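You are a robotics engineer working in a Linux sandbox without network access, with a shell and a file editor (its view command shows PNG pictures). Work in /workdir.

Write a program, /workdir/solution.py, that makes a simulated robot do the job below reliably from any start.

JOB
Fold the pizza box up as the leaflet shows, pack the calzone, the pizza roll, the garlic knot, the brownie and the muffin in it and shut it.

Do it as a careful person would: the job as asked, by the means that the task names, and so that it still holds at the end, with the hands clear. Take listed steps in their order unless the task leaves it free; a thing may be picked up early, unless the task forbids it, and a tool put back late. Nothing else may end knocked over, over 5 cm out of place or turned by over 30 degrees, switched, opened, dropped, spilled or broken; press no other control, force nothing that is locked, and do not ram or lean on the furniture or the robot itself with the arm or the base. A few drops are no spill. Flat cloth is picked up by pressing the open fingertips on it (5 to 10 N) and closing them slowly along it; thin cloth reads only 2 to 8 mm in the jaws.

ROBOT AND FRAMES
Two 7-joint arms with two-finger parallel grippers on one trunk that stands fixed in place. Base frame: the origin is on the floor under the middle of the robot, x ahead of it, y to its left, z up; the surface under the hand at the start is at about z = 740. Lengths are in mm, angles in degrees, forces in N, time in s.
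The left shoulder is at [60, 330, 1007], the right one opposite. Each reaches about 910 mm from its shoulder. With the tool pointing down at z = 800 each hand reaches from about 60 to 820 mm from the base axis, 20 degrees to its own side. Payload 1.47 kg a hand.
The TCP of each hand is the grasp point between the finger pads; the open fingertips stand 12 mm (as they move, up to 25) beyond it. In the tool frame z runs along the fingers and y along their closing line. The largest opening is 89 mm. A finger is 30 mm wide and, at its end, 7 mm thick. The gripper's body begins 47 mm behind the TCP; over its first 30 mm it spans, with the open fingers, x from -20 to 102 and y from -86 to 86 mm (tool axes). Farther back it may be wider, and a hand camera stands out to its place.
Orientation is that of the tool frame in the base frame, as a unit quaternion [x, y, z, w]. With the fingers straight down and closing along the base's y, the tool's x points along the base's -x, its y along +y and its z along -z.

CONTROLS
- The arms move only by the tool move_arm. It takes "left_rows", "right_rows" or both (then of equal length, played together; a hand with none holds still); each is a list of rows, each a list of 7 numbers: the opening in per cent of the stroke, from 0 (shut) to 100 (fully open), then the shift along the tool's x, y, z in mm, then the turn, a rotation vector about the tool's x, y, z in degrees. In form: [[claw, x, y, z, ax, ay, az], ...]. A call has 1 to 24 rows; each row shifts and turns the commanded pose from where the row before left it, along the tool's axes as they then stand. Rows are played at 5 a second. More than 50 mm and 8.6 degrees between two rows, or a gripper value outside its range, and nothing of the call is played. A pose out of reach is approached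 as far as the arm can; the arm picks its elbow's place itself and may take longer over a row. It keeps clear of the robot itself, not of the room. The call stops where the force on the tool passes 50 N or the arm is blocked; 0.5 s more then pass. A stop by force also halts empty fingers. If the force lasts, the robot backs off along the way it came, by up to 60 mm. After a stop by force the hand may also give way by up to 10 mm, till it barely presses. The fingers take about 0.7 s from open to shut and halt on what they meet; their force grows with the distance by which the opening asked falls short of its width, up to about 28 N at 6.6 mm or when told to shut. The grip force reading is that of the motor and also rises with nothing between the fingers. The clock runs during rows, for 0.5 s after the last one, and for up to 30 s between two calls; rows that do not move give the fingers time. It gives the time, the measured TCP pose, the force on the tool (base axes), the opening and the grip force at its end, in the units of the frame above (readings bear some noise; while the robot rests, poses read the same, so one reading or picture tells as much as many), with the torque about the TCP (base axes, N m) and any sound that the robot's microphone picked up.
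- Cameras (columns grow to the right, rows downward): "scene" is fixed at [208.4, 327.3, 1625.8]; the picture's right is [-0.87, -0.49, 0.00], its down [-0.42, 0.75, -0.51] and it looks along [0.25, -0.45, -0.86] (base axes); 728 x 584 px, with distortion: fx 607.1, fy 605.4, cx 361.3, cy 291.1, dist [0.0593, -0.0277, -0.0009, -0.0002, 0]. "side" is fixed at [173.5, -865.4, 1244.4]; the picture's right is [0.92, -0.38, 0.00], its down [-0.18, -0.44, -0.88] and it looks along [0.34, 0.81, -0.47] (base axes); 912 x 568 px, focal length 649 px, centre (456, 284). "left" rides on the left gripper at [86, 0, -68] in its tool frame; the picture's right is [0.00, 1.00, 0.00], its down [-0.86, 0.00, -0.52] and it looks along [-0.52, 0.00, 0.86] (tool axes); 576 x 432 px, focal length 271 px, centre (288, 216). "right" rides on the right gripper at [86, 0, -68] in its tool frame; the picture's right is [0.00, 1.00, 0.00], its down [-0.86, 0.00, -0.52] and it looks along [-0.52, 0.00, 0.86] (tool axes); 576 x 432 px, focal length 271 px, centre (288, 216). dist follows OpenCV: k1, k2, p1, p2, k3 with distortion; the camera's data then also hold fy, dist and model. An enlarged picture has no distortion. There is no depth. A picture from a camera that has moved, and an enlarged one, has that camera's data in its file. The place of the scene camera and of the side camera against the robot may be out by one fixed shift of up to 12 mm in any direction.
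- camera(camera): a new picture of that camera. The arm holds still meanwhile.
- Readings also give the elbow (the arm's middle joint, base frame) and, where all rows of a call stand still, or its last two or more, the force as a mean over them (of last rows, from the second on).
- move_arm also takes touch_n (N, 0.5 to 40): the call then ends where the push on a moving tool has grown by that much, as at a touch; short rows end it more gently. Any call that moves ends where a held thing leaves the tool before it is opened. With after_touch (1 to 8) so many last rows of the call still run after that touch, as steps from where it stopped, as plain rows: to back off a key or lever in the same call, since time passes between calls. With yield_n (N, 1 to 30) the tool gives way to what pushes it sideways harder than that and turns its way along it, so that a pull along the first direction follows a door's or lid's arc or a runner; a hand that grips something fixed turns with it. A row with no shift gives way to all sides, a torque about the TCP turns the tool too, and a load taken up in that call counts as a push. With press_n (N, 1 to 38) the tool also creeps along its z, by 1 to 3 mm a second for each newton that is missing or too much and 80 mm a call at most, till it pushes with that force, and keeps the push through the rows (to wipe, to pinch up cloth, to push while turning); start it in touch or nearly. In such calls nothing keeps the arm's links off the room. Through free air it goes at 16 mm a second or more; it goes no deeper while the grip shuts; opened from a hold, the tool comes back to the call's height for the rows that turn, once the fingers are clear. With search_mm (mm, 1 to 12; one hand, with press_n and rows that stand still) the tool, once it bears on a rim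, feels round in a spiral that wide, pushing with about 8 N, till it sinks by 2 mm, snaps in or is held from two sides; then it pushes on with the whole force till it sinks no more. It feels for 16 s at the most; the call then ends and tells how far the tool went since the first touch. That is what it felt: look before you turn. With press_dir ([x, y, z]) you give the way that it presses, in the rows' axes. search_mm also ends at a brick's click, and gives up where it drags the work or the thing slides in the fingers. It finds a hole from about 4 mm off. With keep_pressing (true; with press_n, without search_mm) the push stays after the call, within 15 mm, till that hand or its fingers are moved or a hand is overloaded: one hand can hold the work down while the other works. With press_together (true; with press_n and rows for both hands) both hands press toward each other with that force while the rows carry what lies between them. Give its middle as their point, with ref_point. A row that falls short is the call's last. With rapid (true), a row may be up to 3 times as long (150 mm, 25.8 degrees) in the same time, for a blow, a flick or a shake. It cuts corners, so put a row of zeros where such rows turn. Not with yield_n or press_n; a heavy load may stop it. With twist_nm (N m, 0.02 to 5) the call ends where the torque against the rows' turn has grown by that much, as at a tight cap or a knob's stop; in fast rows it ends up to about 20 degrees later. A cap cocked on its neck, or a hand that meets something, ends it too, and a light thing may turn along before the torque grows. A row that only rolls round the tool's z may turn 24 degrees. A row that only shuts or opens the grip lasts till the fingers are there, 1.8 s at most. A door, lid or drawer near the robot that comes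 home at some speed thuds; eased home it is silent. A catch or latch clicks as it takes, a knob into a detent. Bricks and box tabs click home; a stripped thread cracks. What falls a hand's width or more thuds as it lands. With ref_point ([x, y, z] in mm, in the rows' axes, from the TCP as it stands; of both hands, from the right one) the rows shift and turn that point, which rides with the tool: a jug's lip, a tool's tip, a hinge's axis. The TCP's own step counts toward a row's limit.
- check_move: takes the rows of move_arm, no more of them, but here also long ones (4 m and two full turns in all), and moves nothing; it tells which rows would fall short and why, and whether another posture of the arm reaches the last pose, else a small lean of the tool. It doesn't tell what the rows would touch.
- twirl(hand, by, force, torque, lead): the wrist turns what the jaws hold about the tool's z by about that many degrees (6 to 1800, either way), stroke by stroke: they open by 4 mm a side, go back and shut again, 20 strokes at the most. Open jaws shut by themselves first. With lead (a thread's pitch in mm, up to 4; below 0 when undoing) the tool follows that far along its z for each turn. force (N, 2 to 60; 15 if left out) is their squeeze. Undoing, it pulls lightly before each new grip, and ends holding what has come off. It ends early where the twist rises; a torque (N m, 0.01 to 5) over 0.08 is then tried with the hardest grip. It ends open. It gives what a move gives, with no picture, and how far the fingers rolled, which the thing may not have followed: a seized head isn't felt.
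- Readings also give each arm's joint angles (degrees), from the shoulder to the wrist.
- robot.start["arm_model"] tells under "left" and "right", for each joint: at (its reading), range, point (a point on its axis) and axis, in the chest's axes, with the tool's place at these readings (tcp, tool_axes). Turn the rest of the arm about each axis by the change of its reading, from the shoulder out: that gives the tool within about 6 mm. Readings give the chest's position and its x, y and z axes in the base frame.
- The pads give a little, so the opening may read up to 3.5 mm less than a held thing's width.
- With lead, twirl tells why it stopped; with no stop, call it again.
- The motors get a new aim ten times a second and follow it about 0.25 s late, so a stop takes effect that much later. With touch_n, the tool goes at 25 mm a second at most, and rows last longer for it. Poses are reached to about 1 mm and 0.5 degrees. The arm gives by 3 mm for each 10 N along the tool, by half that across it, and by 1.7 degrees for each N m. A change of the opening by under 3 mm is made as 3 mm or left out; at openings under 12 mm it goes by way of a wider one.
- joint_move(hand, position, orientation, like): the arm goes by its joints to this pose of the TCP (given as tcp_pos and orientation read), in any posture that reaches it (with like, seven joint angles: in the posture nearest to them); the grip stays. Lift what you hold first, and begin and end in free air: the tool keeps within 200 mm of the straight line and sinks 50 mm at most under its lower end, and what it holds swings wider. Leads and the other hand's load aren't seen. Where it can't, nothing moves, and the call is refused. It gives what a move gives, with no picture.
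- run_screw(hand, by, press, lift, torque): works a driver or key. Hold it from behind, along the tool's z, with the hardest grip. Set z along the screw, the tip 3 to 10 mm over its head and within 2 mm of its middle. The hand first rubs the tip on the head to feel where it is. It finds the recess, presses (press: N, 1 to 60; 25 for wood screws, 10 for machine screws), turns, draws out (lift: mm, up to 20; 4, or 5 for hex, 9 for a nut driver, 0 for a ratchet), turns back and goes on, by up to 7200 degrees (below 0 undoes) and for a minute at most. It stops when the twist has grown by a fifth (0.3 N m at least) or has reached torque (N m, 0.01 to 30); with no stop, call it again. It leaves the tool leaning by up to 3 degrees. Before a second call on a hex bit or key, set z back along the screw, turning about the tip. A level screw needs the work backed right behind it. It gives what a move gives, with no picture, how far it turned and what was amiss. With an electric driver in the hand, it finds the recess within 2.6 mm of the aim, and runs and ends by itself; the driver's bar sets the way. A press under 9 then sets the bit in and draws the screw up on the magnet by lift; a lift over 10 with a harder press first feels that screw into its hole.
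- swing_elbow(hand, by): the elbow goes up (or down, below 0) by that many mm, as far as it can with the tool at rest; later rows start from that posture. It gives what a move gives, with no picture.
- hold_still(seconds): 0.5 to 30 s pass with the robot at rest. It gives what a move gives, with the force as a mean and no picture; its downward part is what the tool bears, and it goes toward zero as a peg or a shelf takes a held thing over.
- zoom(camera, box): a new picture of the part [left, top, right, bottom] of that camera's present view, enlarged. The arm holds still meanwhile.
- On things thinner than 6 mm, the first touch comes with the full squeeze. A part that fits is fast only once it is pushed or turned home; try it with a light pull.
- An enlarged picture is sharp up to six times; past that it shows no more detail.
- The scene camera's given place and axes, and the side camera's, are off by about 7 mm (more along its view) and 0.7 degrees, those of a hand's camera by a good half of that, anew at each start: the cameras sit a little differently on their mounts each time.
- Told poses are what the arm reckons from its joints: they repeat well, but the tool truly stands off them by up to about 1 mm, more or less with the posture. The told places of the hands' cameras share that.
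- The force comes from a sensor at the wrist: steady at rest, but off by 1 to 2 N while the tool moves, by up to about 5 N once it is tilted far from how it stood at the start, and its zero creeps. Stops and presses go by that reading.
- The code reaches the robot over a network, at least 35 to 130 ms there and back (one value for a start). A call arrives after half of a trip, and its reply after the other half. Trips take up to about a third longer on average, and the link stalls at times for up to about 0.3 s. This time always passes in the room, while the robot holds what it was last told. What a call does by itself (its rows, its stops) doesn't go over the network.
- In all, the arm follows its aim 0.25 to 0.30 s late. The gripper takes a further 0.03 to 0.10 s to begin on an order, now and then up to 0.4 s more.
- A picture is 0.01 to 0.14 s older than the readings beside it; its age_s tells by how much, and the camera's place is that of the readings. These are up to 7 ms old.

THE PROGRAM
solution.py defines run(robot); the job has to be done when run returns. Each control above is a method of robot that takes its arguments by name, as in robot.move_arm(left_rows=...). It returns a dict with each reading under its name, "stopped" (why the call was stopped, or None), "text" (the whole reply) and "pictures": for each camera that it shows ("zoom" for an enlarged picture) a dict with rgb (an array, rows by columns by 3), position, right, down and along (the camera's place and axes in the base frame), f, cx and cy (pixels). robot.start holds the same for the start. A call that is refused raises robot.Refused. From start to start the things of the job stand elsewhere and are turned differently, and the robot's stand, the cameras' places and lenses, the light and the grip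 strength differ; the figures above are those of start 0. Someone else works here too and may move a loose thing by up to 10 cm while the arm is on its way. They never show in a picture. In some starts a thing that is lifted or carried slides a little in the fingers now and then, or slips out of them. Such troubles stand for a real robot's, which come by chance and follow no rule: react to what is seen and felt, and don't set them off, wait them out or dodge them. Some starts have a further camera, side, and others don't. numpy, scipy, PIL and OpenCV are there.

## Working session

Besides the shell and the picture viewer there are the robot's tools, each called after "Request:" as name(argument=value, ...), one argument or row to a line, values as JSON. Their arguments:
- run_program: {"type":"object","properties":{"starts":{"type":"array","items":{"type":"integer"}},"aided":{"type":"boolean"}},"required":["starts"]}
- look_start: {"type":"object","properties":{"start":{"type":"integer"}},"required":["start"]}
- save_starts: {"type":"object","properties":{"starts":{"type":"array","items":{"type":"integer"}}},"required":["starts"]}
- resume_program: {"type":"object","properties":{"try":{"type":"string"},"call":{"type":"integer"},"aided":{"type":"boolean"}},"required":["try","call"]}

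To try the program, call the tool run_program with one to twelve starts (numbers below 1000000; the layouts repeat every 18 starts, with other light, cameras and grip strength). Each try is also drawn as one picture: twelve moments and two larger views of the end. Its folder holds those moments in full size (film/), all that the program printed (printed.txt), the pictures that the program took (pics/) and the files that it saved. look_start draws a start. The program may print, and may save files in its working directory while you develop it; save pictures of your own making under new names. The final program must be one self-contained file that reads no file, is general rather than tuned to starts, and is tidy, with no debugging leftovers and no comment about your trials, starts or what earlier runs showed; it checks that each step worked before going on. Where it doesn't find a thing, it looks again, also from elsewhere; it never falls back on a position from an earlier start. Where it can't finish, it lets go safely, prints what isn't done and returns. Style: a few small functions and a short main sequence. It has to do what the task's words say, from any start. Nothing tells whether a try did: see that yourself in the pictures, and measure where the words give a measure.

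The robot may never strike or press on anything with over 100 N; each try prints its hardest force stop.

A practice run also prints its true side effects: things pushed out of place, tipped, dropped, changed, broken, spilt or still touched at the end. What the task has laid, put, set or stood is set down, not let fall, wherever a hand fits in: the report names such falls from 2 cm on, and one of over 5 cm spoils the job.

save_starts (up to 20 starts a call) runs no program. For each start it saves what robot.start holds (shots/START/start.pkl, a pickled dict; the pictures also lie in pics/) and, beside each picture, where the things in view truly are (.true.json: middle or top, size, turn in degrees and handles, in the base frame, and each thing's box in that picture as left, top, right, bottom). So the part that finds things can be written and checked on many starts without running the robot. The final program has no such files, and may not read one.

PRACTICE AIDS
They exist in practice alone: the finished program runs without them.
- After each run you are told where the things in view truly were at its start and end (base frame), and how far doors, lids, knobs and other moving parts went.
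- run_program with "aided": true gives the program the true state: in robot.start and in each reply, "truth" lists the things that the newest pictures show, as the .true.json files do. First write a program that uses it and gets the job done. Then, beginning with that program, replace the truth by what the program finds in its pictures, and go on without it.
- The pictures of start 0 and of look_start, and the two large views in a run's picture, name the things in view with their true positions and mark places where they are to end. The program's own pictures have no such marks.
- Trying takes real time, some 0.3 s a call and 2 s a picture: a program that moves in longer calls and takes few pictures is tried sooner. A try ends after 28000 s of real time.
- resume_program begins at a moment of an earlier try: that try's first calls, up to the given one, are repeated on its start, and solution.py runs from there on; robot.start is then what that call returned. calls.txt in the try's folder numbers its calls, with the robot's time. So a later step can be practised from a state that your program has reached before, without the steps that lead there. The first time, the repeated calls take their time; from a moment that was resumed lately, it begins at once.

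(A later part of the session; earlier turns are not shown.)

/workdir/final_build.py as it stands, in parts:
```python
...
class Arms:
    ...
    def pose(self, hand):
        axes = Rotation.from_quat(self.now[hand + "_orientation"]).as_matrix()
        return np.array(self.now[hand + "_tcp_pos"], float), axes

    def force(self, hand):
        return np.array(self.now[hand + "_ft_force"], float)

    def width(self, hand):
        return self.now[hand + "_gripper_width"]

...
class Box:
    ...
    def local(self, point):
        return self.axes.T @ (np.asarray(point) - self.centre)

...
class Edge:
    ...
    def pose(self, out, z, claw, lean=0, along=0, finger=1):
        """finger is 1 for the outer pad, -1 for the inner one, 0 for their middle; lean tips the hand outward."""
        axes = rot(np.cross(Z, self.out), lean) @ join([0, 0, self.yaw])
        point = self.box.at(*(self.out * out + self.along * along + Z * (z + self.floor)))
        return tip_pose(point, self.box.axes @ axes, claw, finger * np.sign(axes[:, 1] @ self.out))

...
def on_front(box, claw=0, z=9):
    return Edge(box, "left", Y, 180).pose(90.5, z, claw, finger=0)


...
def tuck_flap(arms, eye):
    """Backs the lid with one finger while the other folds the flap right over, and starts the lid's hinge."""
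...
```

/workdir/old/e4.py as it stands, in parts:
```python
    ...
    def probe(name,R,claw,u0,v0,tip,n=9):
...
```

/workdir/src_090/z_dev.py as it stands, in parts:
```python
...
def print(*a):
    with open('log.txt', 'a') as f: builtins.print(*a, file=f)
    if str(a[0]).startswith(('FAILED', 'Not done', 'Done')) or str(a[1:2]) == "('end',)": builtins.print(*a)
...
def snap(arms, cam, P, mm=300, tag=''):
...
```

View /workdir/runs/090_start215/film.png

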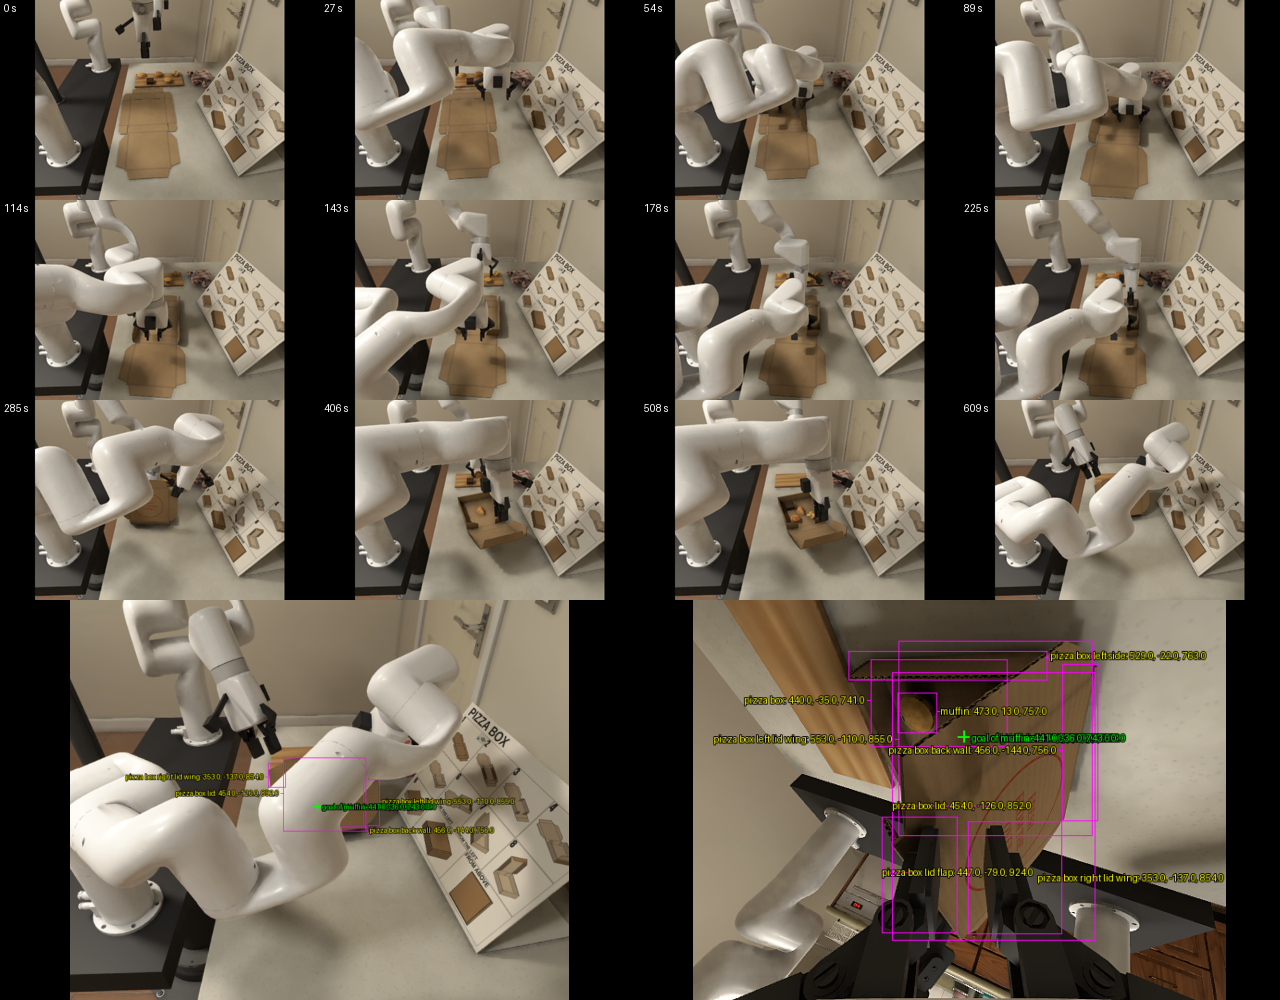

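```bash
cd /workdir; ls runs/091_start215/pics; cat runs/090_start215/printed.txt; sed -n '160,215p' runs/090_start215/calls.txt | tr '\n' ';'; echo; echo;  sed -n '150,215p' runs/090_start212/calls.txt | tr '\n' ';'; cat src/e_food.py
```

```text
323_scene.json
323_scene.png
324_side.json
324_side.png
325_left.json
325_left.png
326_right.json
326_right.png
Stopped: the lid's wings do not go inside the walls. Not done: guide wings, press lid
160 307.9 s move_arm;161 309.8 s move_arm;162 314.7 s move_arm;163 321.3 s hold_still;164 324.4 s move_arm;165 325.5 s move_arm;166 326.9 s move_arm;167 329.8 s move_arm;168 331.0 s move_arm;169 332.4 s move_arm;170 336.2 s move_arm;171 340.9 s hold_still;172 342.7 s move_arm;173 343.8 s move_arm;174 344.8 s move_arm;175 345.8 s move_arm;176 348.4 s move_arm;177 348.6 s camera;178 353.9 s move_arm;179 356.1 s joint_move;180 356.2 s camera;181 364.3 s move_arm;182 364.4 s camera;183 367.7 s move_arm;184 369.0 s move_arm;185 370.1 s hold_still;186 371.2 s hold_still;187 372.3 s hold_still;188 377.8 s move_arm;189 380.2 s move_arm;190 382.8 s move_arm;191 383.9 s hold_still;192 385.0 s hold_still;193 386.1 s hold_still;194 387.1 s move_arm;195 392.0 s move_arm;196 392.1 s camera;197 397.9 s move_arm;198 399.5 s joint_move;199 399.6 s camera;200 402.7 s move_arm;201 402.9 s camera;202 405.9 s move_arm;203 407.1 s move_arm;204 408.2 s hold_still;205 409.4 s hold_still;206 410.5 s hold_still;207 415.9 s move_arm;208 417.8 s move_arm;209 420.0 s move_arm;210 421.1 s hold_still;211 422.2 s hold_still;212 423.3 s hold_still;213 424.4 s move_arm;214 429.4 s move_arm;215 429.4 s camera;

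150 289.7 s move_arm;151 292.5 s move_arm;152 293.4 s move_arm;153 294.8 s move_arm;154 296.1 s move_arm;155 298.0 s move_arm;156 302.8 s move_arm;157 309.4 s hold_still;158 312.4 s move_arm;159 313.4 s move_arm;160 314.9 s move_arm;161 317.7 s move_arm;162 318.9 s move_arm;163 320.3 s move_arm;164 324.1 s move_arm;165 328.6 s hold_still;166 330.6 s move_arm;167 331.6 s move_arm;168 332.6 s move_arm;169 334.5 s move_arm;170 336.9 s move_arm;171 337.0 s camera;172 342.2 s move_arm;173 344.4 s joint_move;174 344.4 s camera;175 351.4 s move_arm;176 351.4 s camera;177 354.7 s move_arm;178 355.9 s move_arm;179 357.0 s hold_still;180 358.0 s hold_still;181 359.1 s hold_still;182 364.5 s move_arm;183 366.9 s move_arm;184 369.6 s move_arm;185 370.6 s hold_still;186 371.7 s hold_still;187 372.8 s hold_still;188 374.2 s move_arm;189 379.0 s move_arm;190 379.0 s camera;191 384.8 s move_arm;192 386.4 s joint_move;193 386.5 s camera;194 389.5 s move_arm;195 389.6 s camera;196 392.6 s move_arm;197 393.8 s move_arm;198 394.9 s hold_still;199 395.9 s hold_still;200 397.2 s hold_still;201 402.7 s move_arm;202 404.5 s move_arm;203 406.7 s move_arm;204 407.7 s hold_still;205 408.8 s hold_still;206 409.9 s hold_still;207 410.9 s move_arm;208 415.6 s move_arm;209 415.7 s camera;210 421.5 s move_arm;211 423.3 s joint_move;212 423.3 s camera;213 426.2 s move_arm;214 426.2 s camera;215 429.2 s move_arm;

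# ---------------------------------------------------------------- packing

PLACES = [(0, 0), (-39, -48), (39, -48), (-39, 47), (39, 47), (-39, 0), (39, 0), (0, 47), (0, -48)]
BOARD, FLOOR = 12, 3
FINGERS = np.array([(across, side) for across in np.linspace(-15, 15, 5) for side in (-1, 1)])


def look_for_food(eye, foods):
    """Looks over the board and the table round the box, from one place after another, for the first of the foods."""
    food = foods[0]
    for point in ([430, 200, 1040], [430, 100, 1080], [350, 200, 1020], [510, 200, 1020]):
        view = eye.look_from(point, 90)
        seen = eye.foods(view, foods, (440, 130), (190, 210), BOARD)
        seen = {name: s for name, s in seen.items() if eye.box.clearance(s.place) > 8}
        if food.name in seen:
            place = seen[food.name].place
            brown = eye.sees_brown(view, [(*p, TABLE + BOARD) for p in place + 36 * ARC[:24]])
            if not np.any(brown[:12] & brown[12:]):
                seen.update(eye.foods(view, [food], place, (45, 45), 0, within=20))
            return seen
    return {}


def look_in_box(eye, foods, aside=0):
    """The places (u, v) of those of the foods that are in the box, by name."""
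    seen = eye.foods(eye.find_box(RIM, -20, 10 + aside, 180), foods, eye.box.centre[:2], (100, 100), FLOOR)
    return {name: eye.box.local([*s.place, TABLE])[:2] for name, s in seen.items() if eye.box.clearance(s.place) < -15}


def best_grip(box, food, seen):
    """The yaw that suits the food's shape and leaves the fingers most room beside the box and the rest; that room."""
    def room(yaw):
        fingers = place + turned(FINGERS * [1, food.width / 2 + 18], yaw)
        gaps = [-cv2.pointPolygonTest(other, tuple(point), True) for point in fingers for other in others]
        return min(12, *map(box.clearance, fingers), *gaps)

    place, yaw, _ = seen[food.name]
    others = [np.float32(seen[f.name].place + turned(f.shape, seen[f.name].yaw))
              for f in FOODS if f is not food and f.name in seen]
    every = 15 if food.shape is ROUND else 90 if food.shape is SQUARE else 180
    yaws = sorted(np.arange((yaw - 40) % every + 40, 220, every), key=lambda y: abs(y - 90 - box.yaw))
    return max(yaws, key=room), max(map(room, yaws))


def holds_food(arms):
    readings = [arms.call("hold_still", seconds=0.5)["left_gripper_force"] for _ in range(3)]
    print('   holds', arms.width("left"), readings)  # DEV
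    return np.mean(readings) > 0.55


def pick(arms, eye, food, sighting, yaw, attempt):
    """Takes a light hold of the food, unless it is no longer there. Tells whether that worked."""
    (place, _, level), axes = sighting, join([0, 0, yaw])
    above = tip_pose([*place, TABLE + 50], axes, (food.width + 17) / MM_PER_CLAW)
    hover(arms, "left", above, 85)
    if attempt % 3 < 2 and not eye.foods(eye.view(), [food], place, (40, 40), level, within=13, least=0.15):
        return False
    arms.touch("left", (level - 55) * Z, 3)
    felt = 50 + arms.aim["left"][0][2] - above[0][2]
    print('   floor', level, felt, arms.force("left"))  # DEV
    if level + 6 < felt < BOARD + 4:
        off_board = axes[:, 1] * np.sign(-axes[1, 1])
        arms.move({"left": [arms.shifted("left", 2 * Z), arms.shifted("left", 2 * Z + 28 * off_board)]}, 4, touch_n=5)
    if felt > level + 6:
        return False
    gap = food.gap - attempt % 3 * 0.8
    arms.work("left", arms.shifted("left", 5 * Z), arms.shifted("left", 5 * Z, gap / MM_PER_CLAW))
    return holds_food(arms)


def put(arms, box, place):
    """Carries the held food low over the front wall and sets it down at that place. Tells whether it came along."""
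    (position, held, claw), axes = arms.aim["left"], join([0, 0, box.yaw + 90])
    (u, v, _), height = box.local(position), 50 if box.clearance(position[:2]) > 50 else 58
    way = [(u, v, height), (u, min(v, 170), height), (place[0], 150, height), (place[0], 130, 58), (place[0], 47, 58),
           (place[0], max(place[1], 25), 37), (*place, 37)]
    arms.move({"left": [tip_pose(box.at(*way[0]), held, claw), *[tip_pose(box.at(*p), axes, claw) for p in way]]}, 20)
    print('   carried', arms.width("left"), arms.now["left_gripper_force"], arms.force("left"))  # DEV
    arms.touch("left", -31 * Z, 3)
    return holds_food(arms)


def pack_first(arms, eye, waiting, packed):
    """Tries to add the first waiting food to the packed ones, whose places it brings up to date."""
    food = waiting[0]
    place = max(PLACES, key=lambda p: min([58] + [np.hypot(*np.subtract(p, q)) for q in packed.values()]))
    for attempt in range(4):
        seen, picked = look_for_food(eye, waiting), False
        if food.name in seen:
            yaw, room = best_grip(eye.box, food, seen)
            if room < 2 and len(waiting) > 1:
                return
            picked = pick(arms, eye, food, seen[food.name], yaw, attempt)
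        set_down = picked and put(arms, eye.box, place)
        arms.work("left", arms.shifted("left", claw=max(arms.aim["left"][2], (food.width + 6) / MM_PER_CLAW)))
        if picked or not seen or attempt:
            inside = look_in_box(eye, [f for f in FOODS if f is food or f.name in packed], attempt % 3 * 20)
            if set_down or len(inside) > len(packed):
                return packed.update({food.name: place, **inside})


def pack(arms, eye):
    """Packs the foods in their order; one that cannot be taken now waits for the others."""
    arms.work("left", on_front(eye.box, 30))
    waiting, packed = FOODS, look_in_box(eye, [])
    for _ in range(12):
        pack_first(arms, eye, waiting, packed)
        waiting = [food for food in waiting[1:] + waiting[:1] if food.name not in packed]
        if not waiting:
            return
    raise Failed("not in the box: " + ", ".join(food.name for food in waiting))
```

```bash
cd /workdir; sed -n '125,162p' runs/090_start215/calls.txt | tr '\n' ';'; echo; echo;  sed -n '120,155p' runs/090_start212/calls.txt | tr '\n' ';'; ls runs/090_start215/film
```

```text
125 241.4 s move_arm;126 243.4 s move_arm;127 245.0 s move_arm;128 245.9 s move_arm;129 246.8 s move_arm;130 247.6 s move_arm;131 248.5 s move_arm;132 249.3 s move_arm;133 250.1 s move_arm;134 251.0 s move_arm;135 253.2 s move_arm;136 254.0 s move_arm;137 255.4 s move_arm;138 256.7 s move_arm;139 257.7 s move_arm;140 260.4 s move_arm;141 262.8 s move_arm;142 262.9 s camera;143 264.9 s move_arm;144 267.9 s move_arm;145 269.2 s move_arm;146 274.8 s move_arm;147 277.2 s move_arm;148 278.7 s move_arm;149 279.9 s move_arm;150 281.6 s move_arm;151 284.6 s move_arm;152 289.4 s move_arm;153 296.1 s hold_still;154 299.1 s move_arm;155 300.1 s move_arm;156 301.6 s move_arm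;157 304.2 s move_arm;158 305.1 s move_arm;159 306.6 s move_arm;160 307.9 s move_arm;161 309.8 s move_arm;162 314.7 s move_arm;

120 224.2 s move_arm;121 225.4 s move_arm;122 227.4 s move_arm;123 229.2 s move_arm;124 234.7 s move_arm;125 236.4 s move_arm;126 238.1 s move_arm;127 238.9 s move_arm;128 239.7 s move_arm;129 242.2 s move_arm;130 243.0 s move_arm;131 244.4 s move_arm;132 245.6 s move_arm;133 246.6 s move_arm;134 249.1 s move_arm;135 251.5 s move_arm;136 251.5 s camera;137 253.5 s move_arm;138 256.5 s move_arm;139 257.5 s move_arm;140 263.1 s move_arm;141 265.5 s move_arm;142 266.9 s move_arm;143 268.1 s move_arm;144 269.5 s move_arm;145 272.5 s move_arm;146 277.3 s move_arm;147 283.9 s hold_still;148 287.1 s move_arm;149 288.3 s move_arm;150 289.7 s move_arm;151 292.5 s move_arm;152 293.4 s move_arm;153 294.8 s move_arm;154 296.1 s move_arm;155 298.0 s move_arm;00_0s.png
01_27s.png
02_54s.png
03_89s.png
04_114s.png
05_143s.png
06_178s.png
07_225s.png
08_285s.png
09_406s.png
10_508s.png
11_609s.png
```

Request:
resume_program(
  try="090_start215",
  call=151,
  aided=true,
)

```text
start 215: the program ran to its end; ended at 285 s after 4 calls; force stops 0; side effects: pizza box front is still touched; pizza box inner is still touched; pizza box left dust is still touched; picture: runs/092_start215/film.png
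truly, at the start (base frame, mm): pizza box middle [379.0, -92.0, 741.0], turned -178.0 degrees; calzone middle [333.0, 203.0, 764.0], turned -88.0 degrees; pizza box inside top [379.0, -94.0, 743.0], turned -178.0 degrees; pizza roll middle [435.0, 209.0, 763.0], turned -88.0 degrees; garlic knot middle [536.0, 212.0, 763.0], turned -88.0 degrees; brownie middle [385.0, 136.0, 763.0], turned -88.0 degrees; muffin middle [487.0, 139.0, 766.0], turned -88.0 degrees; bread board middle [436.0, 173.0, 746.0], turned -88.0 degrees; pizza box front wall middle [374.0, 24.0, 741.0], turned to -0.0 degrees (shut 90.0, open 0.0); pizza box left side middle [490.0, -87.0, 741.0], turned to 0.0 degrees (shut 90.0, open 0.0); pizza box wall top middle [373.0, 49.0, 741.0], turned to 0.0 degrees (shut 90.0, open 0.0); pizza box right side middle [269.0, -96.0, 741.0], turned to 0.0 degrees (shut 90.0, open 0.0); pizza box left front ear middle [485.0, 30.0, 741.0], turned to -0.0 degrees (shut 90.0, open 0.0); pizza box inner wall middle [372.0, 73.0, 741.0], turned to 0.0 degrees (shut 90.0, open 0.0); pizza box right front ear middle [264.0, 21.0, 741.0], turned to -0.0 degrees (shut 90.0, open 0.0); pizza box back wall middle [384.0, -208.0, 741.0], turned to -0.0 degrees (shut 90.0, open 0.0)
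truly, at the end (base frame, mm): pizza box middle [401.0, -92.0, 742.0], turned 175.0 degrees; calzone middle [333.0, 203.0, 764.0], turned -88.0 degrees; pizza box inside top [401.0, -94.0, 743.0], turned 175.0 degrees; pizza roll middle [435.0, 209.0, 763.0], turned -88.0 degrees; garlic knot middle [536.0, 212.0, 763.0], turned -88.0 degrees; brownie middle [385.0, 136.0, 763.0], turned -88.0 degrees; muffin middle [487.0, 139.0, 766.0], turned -88.0 degrees; pizza box inner wall middle [408.0, -5.0, 765.0], turned to 101.3 degrees (shut 90.0, open 0.0); pizza box front wall middle [409.0, 2.0, 763.0], turned to 90.1 degrees (shut 90.0, open 0.0); pizza box wall top middle [409.0, -2.0, 785.0], turned to 79.2 degrees (shut 90.0, open 0.0); pizza box left front ear middle [471.0, -7.0, 764.0], turned to 89.7 degrees (shut 90.0, open 0.0); pizza box left lid wing middle [493.0, -208.0, 874.0], turned to 1.2 degrees (shut 90.0, open 0.0); pizza box lid flap middle [392.0, -196.0, 976.0], turned to 0.0 degrees (shut 90.0, open 0.0); pizza box right side middle [312.0, -85.0, 763.0], turned to 88.6 degrees (shut 90.0, open 0.0); pizza box left side middle [490.0, -99.0, 764.0], turned to 88.6 degrees (shut 90.0, open 0.0); pizza box lid middle [392.0, -200.0, 871.0], turned to 24.4 degrees (shut 90.0, open 0.0)
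truly, parts that move: pizza box front wall turns from 90 (shut) to 0 (open) degrees: -0 at the start, -0.3 to 90.7 on the way, 90.1 at the end; pizza box left side turns from 90 (shut) to 0 (open) degrees: 0 at the start, 0 to 136.7 on the way, 88.6 at the end; pizza box wall top turns from 90 (shut) to 0 (open) degrees: 0 at the start, 0 to 81 on the way, 79.2 at the end; pizza box right side turns from 90 (shut) to 0 (open) degrees: 0 at the start, 0 to 135.9 on the way, 88.6 at the end; pizza box left front ear turns from 90 (shut) to 0 (open) degrees: -0 at the start, -4.8 to 158.5 on the way, 89.7 at the end; pizza box inner wall turns from 90 (shut) to 0 (open) degrees: 0 at the start, -4.7 to 126.1 on the way, 101.3 at the end; pizza box right front ear turns from 90 (shut) to 0 (open) degrees: -0 at the start, -2 to 160.7 on the way, 89.7 at the end; pizza box back wall turns from 90 (shut) to 0 (open) degrees: -0 at the start, -0.1 to 0.5 on the way, 0.1 at the end
scene pizza box [401.0, -92.0, 742.0] 175.0 None
scene pizza box inside None 175.0 None
scene pizza box inner wall [408.0, -5.0, 765.0] None 101.3
scene pizza box front wall [409.0, 2.0, 763.0] None 90.2
scene pizza box wall top [409.0, -2.0, 785.0] None 79.2
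scene pizza box right front ear [346.0, 4.0, 764.0] None 89.7
scene pizza box left front ear [471.0, -7.0, 764.0] None 89.7
scene pizza box left lid wing [493.0, -208.0, 874.0] None 1.2
scene pizza box lid flap [392.0, -196.0, 976.0] None 0.0
scene pizza box right side [312.0, -85.0, 763.0] None 88.6
scene pizza box left side [490.0, -99.0, 763.0] None 88.6
side pizza box [401.0, -92.0, 742.0] 175.0 None
side pizza box inside None 175.0 None
side pizza box inner wall [408.0, -5.0, 765.0] None 101.3
side pizza box front wall [409.0, 2.0, 763.0] None 90.2
side pizza box wall top [409.0, -2.0, 785.0] None 79.2
side pizza box right front ear [346.0, 4.0, 764.0] None 89.7
side pizza box left front ear [471.0, -7.0, 764.0] None 89.7
side pizza box left lid wing [493.0, -208.0, 874.0] None 1.2
side pizza box lid flap [392.0, -196.0, 976.0] None 0.0
side pizza box right side [312.0, -85.0, 763.0] None 88.6
side pizza box left side [490.0, -99.0, 764.0] None 88.6
{}
```

View /workdir/runs/090_start215/film/08_285s.png

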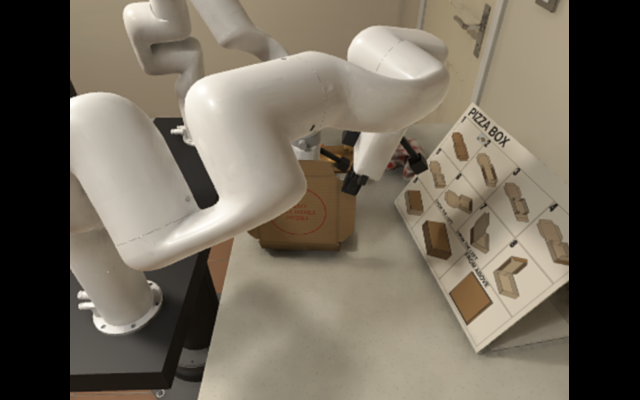

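```bash
cd /workdir; for d in runs/088_* runs/080_* runs/08[1-4]_*; do f=$(find $d -name log.txt | head -1); [ -n "$f" ] && { echo -n "$d: "; awk '/^== /{s=$2} /bw~/{printf "%s:%s/%s ", substr(s,1,3) substr(s,6,3), $1,$3}' $f | tr -d 'bw~' | cut -c1-330; echo; }; done
```

```text
runs/088_start193: folear:0/-0 locfro:-0/0 folfla:23/6 pac:23/6 tucfla:90/37 gui_i:91/66 pre_li:90/91 

runs/088_start201: folear:0/-0 locfro:-0/0 folfla:27/1 pac:26/1 tucfla:91/37 gui_i:90/66 pre_li:90/91 

runs/088_start203: finla:-0/0 folear:0/-0 locfro:-0/0 folfla:26/-1 pac:26/-1 tucfla:90/37 gui_i:90/66 pre_li:91/90 

runs/080_start27: finla:-0/0 folear:0/-0 locfro:-0/0 folfla:28/-0 pac:28/-1 tucfla:91/37 gui_i:90/66 pre_li:90/91 

runs/080_start30: 
runs/080_start32: folear:0/-0 locfro:-0/0 folfla:29/-0 pac:28/-1 tucfla:91/36 gui_i:90/66 pre_li:90/91 

runs/080_start33: finla:-0/-0 folear:0/-0 locfro:-0/0 folfla:22/8 pac:22/7 tucfla:91/38 gui_i:90/68 pre_li:90/92 

runs/080_start34: folear:0/-0 locfro:-0/0 folfla:25/2 pac:26/2 tucfla:91/37 gui_i:90/66 pre_li:90/91 

runs/080_start35: folear:0/-0 locfro:-0/0 folfla:26/-0 pac:26/-0 tucfla:91/37 gui_i:90/66 pre_li:90/91 

runs/080_start36: folear:-0/-0 locfro:-0/0 folfla:28/-0 pac:28/-1 tucfla:91/37 gui_i:90/67 pre_li:90/91 

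runs/080_start41: finla:-0/0 folear:0/-0 locfro:-0/0 folfla:27/-1 pac:26/-1 tucfla:91/37 gui_i:90/66 pre_li:90/92 

runs/080_start42: folear:0/-0 locfro:-0/0 folfla:27/-1 pac:27/-1 tucfla:90/37 gui_i:90/67 pre_li:90/91 

runs/080_start43: folear:-0/-0 locfro:-0/0 folfla:28/-1 pac:27/-1 

runs/080_start46: folear:0/-0 locfro:-0/0 folfla:27/0 pac:27/0 tucfla:90/38 gui_i:90/67 pre_li:91/92 

runs/080_start47: folear:-0/-0 locfro:-0/0 folfla:28/-0 pac:28/-1 tucfla:91/36 gui_i:90/66 pre_li:91/91 

runs/081_start30: 
runs/082_start30: 
runs/083_start22: finla:-0/0 

runs/083_start26: 
runs/083_start27: finla:-0/0 

runs/083_start30: 
runs/083_start32: 
runs/083_start36: 
runs/084_start43: pac:27/-1 tucfla:91/37 gui_i:90/66 pre_li:91/91 
```

Request:
resume_program(
  try="090_start212",
  call=145,
  aided=true,
)

```text
start 212: the program ran to its end; ended at 273 s after 4 calls; force stops 0; side effects: pizza box front is still touched; pizza box inner is still touched; pizza box left dust is still touched; picture: runs/093_start212/film.png
truly, at the start (base frame, mm): pizza box middle [438.0, -112.0, 741.0], turned 158.0 degrees; calzone middle [317.0, 218.0, 764.0], turned -94.0 degrees; pizza box inside top [437.0, -114.0, 743.0], turned 158.0 degrees; pizza roll middle [419.0, 215.0, 763.0], turned -94.0 degrees; garlic knot middle [520.0, 209.0, 763.0], turned -94.0 degrees; brownie middle [363.0, 147.0, 763.0], turned -94.0 degrees; muffin middle [465.0, 140.0, 766.0], turned -94.0 degrees; pizza box right side middle [336.0, -71.0, 741.0], turned to 0.0 degrees (shut 90.0, open 0.0); bread board middle [416.0, 179.0, 746.0], turned -94.0 degrees; pizza box right back ear middle [292.0, -177.0, 741.0], turned to 0.0 degrees (shut 90.0, open 0.0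); pizza box back wall middle [394.0, -219.0, 741.0], turned to -0.0 degrees (shut 90.0, open 0.0); pizza box right front ear middle [380.0, 39.0, 741.0], turned to -0.0 degrees (shut 90.0, open 0.0); pizza box front wall middle [482.0, -5.0, 741.0], turned to -0.0 degrees (shut 90.0, open 0.0); pizza box wall top middle [491.0, 18.0, 741.0], turned to 0.0 degrees (shut 90.0, open 0.0); pizza box left side middle [541.0, -154.0, 741.0], turned to 0.0 degrees (shut 90.0, open 0.0); pizza box inner wall middle [500.0, 41.0, 741.0], turned to 0.0 degrees (shut 90.0, open 0.0)
truly, at the end (base frame, mm): pizza box middle [401.0, -93.0, 741.0], turned 175.0 degrees; calzone middle [317.0, 218.0, 764.0], turned -94.0 degrees; pizza box inside top [400.0, -94.0, 743.0], turned 175.0 degrees; pizza roll middle [419.0, 215.0, 763.0], turned -94.0 degrees; garlic knot middle [520.0, 209.0, 763.0], turned -94.0 degrees; brownie middle [363.0, 147.0, 763.0], turned -94.0 degrees; muffin middle [465.0, 140.0, 766.0], turned -94.0 degrees; pizza box inner wall middle [408.0, -5.0, 765.0], turned to 101.2 degrees (shut 90.0, open 0.0); pizza box front wall middle [408.0, 1.0, 763.0], turned to 90.0 degrees (shut 90.0, open 0.0); pizza box wall top middle [408.0, -2.0, 785.0], turned to 79.4 degrees (shut 90.0, open 0.0); pizza box left front ear middle [470.0, -7.0, 764.0], turned to 89.6 degrees (shut 90.0, open 0.0); pizza box left lid wing middle [493.0, -205.0, 875.0], turned to 0.4 degrees (shut 90.0, open 0.0); pizza box lid flap middle [392.0, -197.0, 978.0], turned to 0.0 degrees (shut 90.0, open 0.0); pizza box left side middle [490.0, -100.0, 763.0], turned to 88.6 degrees (shut 90.0, open 0.0); pizza box right side middle [311.0, -85.0, 763.0], turned to 88.6 degrees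 (shut 90.0, open 0.0); pizza box lid middle [392.0, -197.0, 872.0], turned to 15.2 degrees (shut 90.0, open 0.0)
truly, parts that move: pizza box right side turns from 90 (shut) to 0 (open) degrees: 0 at the start, 0 to 136.7 on the way, 88.6 at the end; pizza box right back ear turns from 90 (shut) to 0 (open) degrees: 0 at the start, -3.3 to 157.8 on the way, 80.6 at the end; pizza box back wall turns from 90 (shut) to 0 (open) degrees: -0 at the start, -0.3 to 0.3 on the way, 0 at the end; pizza box right front ear turns from 90 (shut) to 0 (open) degrees: -0 at the start, -3.2 to 159.5 on the way, 89.6 at the end; pizza box front wall turns from 90 (shut) to 0 (open) degrees: -0 at the start, -0.3 to 90.7 on the way, 90 at the end; pizza box wall top turns from 90 (shut) to 0 (open) degrees: 0 at the start, 0 to 80.7 on the way, 79.4 at the end; pizza box left side turns from 90 (shut) to 0 (open) degrees: 0 at the start, 0 to 135.6 on the way, 88.6 at the end; pizza box inner wall turns from 90 (shut) to 0 (open) degrees: 0 at the start, -5.1 to 127.5 on the way, 101.2 at the end
scene pizza box [401.0, -93.0, 741.0] 175.0 None
scene pizza box inside None 175.0 None
scene pizza box inner wall [408.0, -5.0, 765.0] None 101.2
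scene pizza box front wall [408.0, 1.0, 763.0] None 90.0
scene pizza box wall top [408.0, -2.0, 785.0] None 79.4
scene pizza box left front ear [470.0, -7.0, 764.0] None 89.6
scene pizza box right front ear [346.0, 3.0, 764.0] None 89.6
scene pizza box left lid wing [493.0, -205.0, 875.0] None 0.4
scene pizza box lid flap [392.0, -197.0, 978.0] None 0.0
scene pizza box left side [490.0, -100.0, 763.0] None 88.6
scene pizza box right side [311.0, -85.0, 763.0] None 88.6
side pizza box [401.0, -93.0, 741.0] 175.0 None
side pizza box inside None 175.0 None
side pizza box inner wall [408.0, -5.0, 765.0] None 101.2
side pizza box front wall [408.0, 1.0, 763.0] None 90.0
side pizza box wall top [408.0, -2.0, 785.0] None 79.4
side pizza box left front ear [470.0, -7.0, 764.0] None 89.6
side pizza box right front ear [346.0, 3.0, 764.0] None 89.6
side pizza box left lid wing [493.0, -205.0, 875.0] None 0.4
side pizza box lid flap [392.0, -197.0, 978.0] None 0.0
side pizza box left side [490.0, -100.0, 763.0] None 88.6
side pizza box right side [311.0, -85.0, 763.0] None 88.6
{}
```

```bash
cd /workdir; cat >> src/z_dev.py <<'EOF'
def tuck2(arms, eye):
    global take_front_wall
    take_front_wall = lambda *a: None
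    arms.aim['left'] = on_front(FOR_SHUTTING)
    tuck_flap(arms, eye)
EOF
./mk.py tuck2,guide_wings; sed -n 1,60p src/b_spot.py | head -5; grep -n "class Eye" -A25 src/b_spot.py
```

```text
# ---------------------------------------------------------------- seeing the food

Food = namedtuple("Food", "name width gap waist tint shape")
61:class Eye:
62-    """The left hand's camera and what it has found out: its own errors and where the box is."""
63-
64-    def __init__(self, arms):
65-        self.arms, self.mount, self.grey, self.box = arms, np.zeros(6), np.zeros(2), None
66-
67-    def view(self):
68-        return View(self.arms.call("camera", camera="left")["pictures"]["left"], self.mount)
69-
70-    @staticmethod
71-    def stand(point, yaw, tilt=31):
72-        """The hand's pose with the camera at that point; at a tilt of 31 degrees it looks straight down."""
73-        axes = rot(Z, yaw) @ rot(Y, tilt) @ DOWN
74-        return point - axes @ [86, 0, -68], axes, 100
75-
76-    def look_from(self, point, yaw, tilt=31):
77-        """Takes the camera to that point and gives its view."""
78-        stand = self.stand(np.array(point, float), yaw, tilt)
79-        hover(self.arms, "left", stand, 100)
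80-        if abs(self.arms.now["left_joint angles"][2]) > 60:
81-            print('   rejump', self.arms.now["left_joint angles"])  # DEV
82-            self.arms.jump("left", *stand[:2])
83-        return self.view()
84-
85-    def survey(self):
86-        """Finds the flat blank from three sides, which also shows how the camera sits on its mount."""
```

Request:
resume_program(
  try="090_start215",
  call=276,
  aided=true,
)

```text
start 215: the program ran to its end; ended at 600 s after 36 calls; force stops 0; side effects: none; picture: runs/094_start215/film.png
truly, at the start (base frame, mm): pizza box middle [379.0, -92.0, 741.0], turned -178.0 degrees; calzone middle [333.0, 203.0, 764.0], turned -88.0 degrees; pizza box inside top [379.0, -94.0, 743.0], turned -178.0 degrees; pizza roll middle [435.0, 209.0, 763.0], turned -88.0 degrees; garlic knot middle [536.0, 212.0, 763.0], turned -88.0 degrees; brownie middle [385.0, 136.0, 763.0], turned -88.0 degrees; muffin middle [487.0, 139.0, 766.0], turned -88.0 degrees; bread board middle [436.0, 173.0, 746.0], turned -88.0 degrees; pizza box front wall middle [374.0, 24.0, 741.0], turned to -0.0 degrees (shut 90.0, open 0.0); pizza box left side middle [490.0, -87.0, 741.0], turned to 0.0 degrees (shut 90.0, open 0.0); pizza box wall top middle [373.0, 49.0, 741.0], turned to 0.0 degrees (shut 90.0, open 0.0); pizza box right side middle [269.0, -96.0, 741.0], turned to 0.0 degrees (shut 90.0, open 0.0); pizza box left front ear middle [485.0, 30.0, 741.0], turned to -0.0 degrees (shut 90.0, open 0.0); pizza box inner wall middle [372.0, 73.0, 741.0], turned to 0.0 degrees (shut 90.0, open 0.0); pizza box right front ear middle [264.0, 21.0, 741.0], turned to -0.0 degrees (shut 90.0, open 0.0); pizza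 box back wall middle [384.0, -208.0, 741.0], turned to -0.0 degrees (shut 90.0, open 0.0)
truly, at the end (base frame, mm): pizza box middle [408.0, -76.0, 741.0], turned 175.0 degrees; calzone middle [409.0, -73.0, 755.0], turned 174.0 degrees; pizza box inside top [408.0, -77.0, 743.0], turned 175.0 degrees; pizza roll middle [364.0, -123.0, 754.0], turned -107.0 degrees; brownie middle [371.0, -28.0, 754.0], turned -94.0 degrees; muffin middle [451.0, -34.0, 757.0], turned -106.0 degrees; pizza box right lid wing middle [323.0, -75.0, 804.0], turned to 87.6 degrees (shut 90.0, open 0.0); pizza box right side middle [320.0, -68.0, 763.0], turned to 90.1 degrees (shut 90.0, open 0.0); pizza box lid middle [407.0, -91.0, 818.0], turned to 73.3 degrees (shut 90.0, open 0.0); pizza box lid flap middle [414.0, -7.0, 835.0], turned to 103.5 degrees (shut 90.0, open 0.0); pizza box right back ear middle [336.0, -161.0, 763.0], turned to 89.2 degrees (shut 90.0, open 0.0); pizza box wall top middle [416.0, 15.0, 785.0], turned to 75.0 degrees (shut 90.0, open 0.0); pizza box inner wall middle [416.0, 11.0, 765.0], turned to 103.8 degrees (shut 90.0, open 0.0); pizza box left lid wing middle [492.0, -90.0, 804.0], turned to 89.1 degrees (shut 90.0, open 0.0); pizza box front wall middle [417.0, 18.0, 763.0], turned to 89.6 degrees (shut 90.0, open 0.0); pizza box back wall middle [400.0, -171.0, 763.0], turned to 84.5 degrees (shut 90.0, open 0.0)
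truly, parts that move: pizza box front wall turns from 90 (shut) to 0 (open) degrees: -0 at the start, -0 to 89.9 on the way, 89.6 at the end; pizza box left side turns from 90 (shut) to 0 (open) degrees: 0 at the start, 0 to 91.8 on the way, 91.3 at the end; pizza box wall top turns from 90 (shut) to 0 (open) degrees: 0 at the start, 0 to 76.9 on the way, 75 at the end; pizza box right side turns from 90 (shut) to 0 (open) degrees: 0 at the start, 0 to 90.2 on the way, 90.1 at the end; pizza box left front ear turns from 90 (shut) to 0 (open) degrees: -0 at the start, -0 to 89.6 on the way, 89.6 at the end; pizza box inner wall turns from 90 (shut) to 0 (open) degrees: 0 at the start, 0 to 103.8 on the way, 103.8 at the end; pizza box right front ear turns from 90 (shut) to 0 (open) degrees: -0 at the start, -0 to 89.6 on the way, 89.5 at the end; pizza box back wall turns from 90 (shut) to 0 (open) degrees: -0 at the start, -0 to 84.5 on the way, 84.5 at the end
== end call 36 t 599.7
```

```bash
cd /workdir; cat $(find runs/094_start215 -name log.txt) | cut -c1-220; ls runs/094_start215/pics | grep png | tr '\n' ' '
```

```text
== tuck2 call 0 t 546.4
astride p [  -1.  -281.2  113.3] e [-1.   0.2 -0.6] F [ 1.4 -0.4 -0.7] w 80.4 O [ 0.2 -0.8  0.2]
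     ([415.0, -75.0, 742.0], 177.0, 0) iw=104 fw=90 lf=66 wt=77 rfe=90 lfe=90 lid=13 rlw=60 llw=60
        bw~19 lid 13
lifted p [  -1.1 -216.8  187.8] e [-1.1  0.8 -0.6] F [ 0.9 -0.5 -0.5] w 69.6 O [-0.1 -0.7  0.3]
tuck p [  -0.3 -232.5  161.4] e [-0.3 -0.4  1.2] F [ 0.5 -3.9  3.7] w 6.9 O [ 0.1  2.4 -0.1]
     ([416.0, -74.0, 742.0], 177.0, 0) iw=104 fw=90 wt=77 lf=172 lfe=90 lid=32 rlw=60 llw=60 rs=88
        bw~24 lid 32
upright p [ -1.6 -98.  211.7] e [-1.6 -0.2 -0.2] F [ 1.8 -2.1  2.4] w 6.9 O [-1.1  0.3  0. ]
     ([415.0, -74.0, 742.0], 177.0, 0) iw=104 fw=90 wt=77 lf=172 rfe=90 lfe=90 lid=39 rlw=60 llw=60
        bw~57 lid 39
   elbow [98.9, -462.0, 1271.0]
   elbow [220.9, -554.1, 1119.0] [-64.1, 72.2, 115.9, 131.1, -59.4, 94.6, 75.8]
hinge p [ -2.   12.9 175.7] e [-2.   0.7 -0.9] F [ 1.5 -0.4  1.8] w 6.3 O [ 0.  -0.6  0.1]
     ([415.0, -71.0, 741.0], 177.0, 0) lf=172 lid=54 rlw=60 llw=60 wt=75 iw=104 fw=90 rs=88 ls=88
        bw~76 lid 54
    after ([415.0, -71.0, 741.0], 177.0, 0) lf=172 lid=55 rlw=60 llw=60 wt=75 iw=104 fw=90 rs=88 ls=88
        bw~75 lid 55
== guide_wings call 20 t 576.8
holds p [-109.6  -16.5  156.5] e [1.  0.1 0.4] F [ 0.3 -0.9 -0.6] w 32.1 O [-0.4 -0.8  0.9]
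beside p [143.9 -11.3 140.4] e [-1.2  0.2 -1.5] F [ 0.6 -0.2  0. ] w 0.0 O [-0.  -1.1  0. ]
     ([415.0, -71.0, 741.0], 177.0, 0) rlw=60 llw=60 lf=104 lid=54 ls=88 rs=88 rbe=88 lbe=88 lfe=90
        bw~76 lid 54
arc (40, 72) p [ 97.7 -12.2 141.4] e [ 2.6 -0.8 -0.5] F [ 8.4 -0.7 -0.4] w 0.0 O [-6.8 -0.5  0.2]
     ([413.0, -69.0, 742.0], 176.0, 0) llw=113 rlw=118 lf=104 lid=54 ls=88 rs=88 lbe=88 rbe=88 lfe=90
        bw~74 lid 54
arc (60, 72) p [ 94.6  11.4 105.6] e [-0.4  0.3 -0.4] F [ 4.3  1.1 -0.1] w 0.0 O [-5.1 -0.7  7.4]
     ([414.0, -71.0, 741.0], 176.0, 0) llw=121 rlw=122 ls=92 lid=64 lf=104 rs=89 lfe=90 lbe=101 rbe=90
        bw~80 lid 64
arc (75, 72) p [95.  17.8 72.9] e [-0.  -1.2 -2.3] F [ 5.6 -0.6  0.1] w 0.0 O [-4.1  0.7  6.1]
     ([415.0, -76.0, 742.0], 175.0, 0) llw=113 rlw=120 ls=92 rs=90 lid=75 lfe=90 lf=104 wt=75 iw=104
        bw~85 lid 75
arc (75, 100, 10) p [121.9  19.1  74.7] e [-1.2  0.1 -0.5] F [ 0.5 -0.2 -0.1] w 0.0 O [ 0.5 -0.7 -0.8]
     ([408.0, -76.0, 741.0], 175.0, 0) rlw=88 llw=89 ls=91 rs=90 lid=73 lfe=90 lf=104 rbe=89 wt=75
        bw~85 lid 73
    after ([408.0, -76.0, 741.0], 175.0, 0) rlw=88 rs=90 lid=73 lf=104 rbe=89 wt=75 iw=104 llw=89 fw=90
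        bw~85 lid 73
== end call 36 t 599.7
328_side.png 329_zoom.png 334_zoom.png 336_zoom.png 341_zoom.png 344_scene.png 349_scene.png 350_zoom.png 352_zoom.png 354_zoom.png 356_zoom.png 358_zoom.png 360_scene.png 
```

```bash
cd /workdir; python3 - <<'EOF'
s=open('src/z_dev.py').read()
s+='''def probe(arms, eye):
    print({h: (FOR_SHUTTING.local(arms.pose(h)[0]), arms.force(h), arms.width(h)) for h in HANDS})
    snap(arms, 'side', FOR_SHUTTING.at(0, -40, 80), 450); snap(arms, 'scene', FOR_SHUTTING.at(0, -40, 80), 450)
    print(open('log.txt').read(), 'end')
'''
open('src/z_dev.py','w').write(s)
EOF
./mk.py probe
```

```text
(no output)
```

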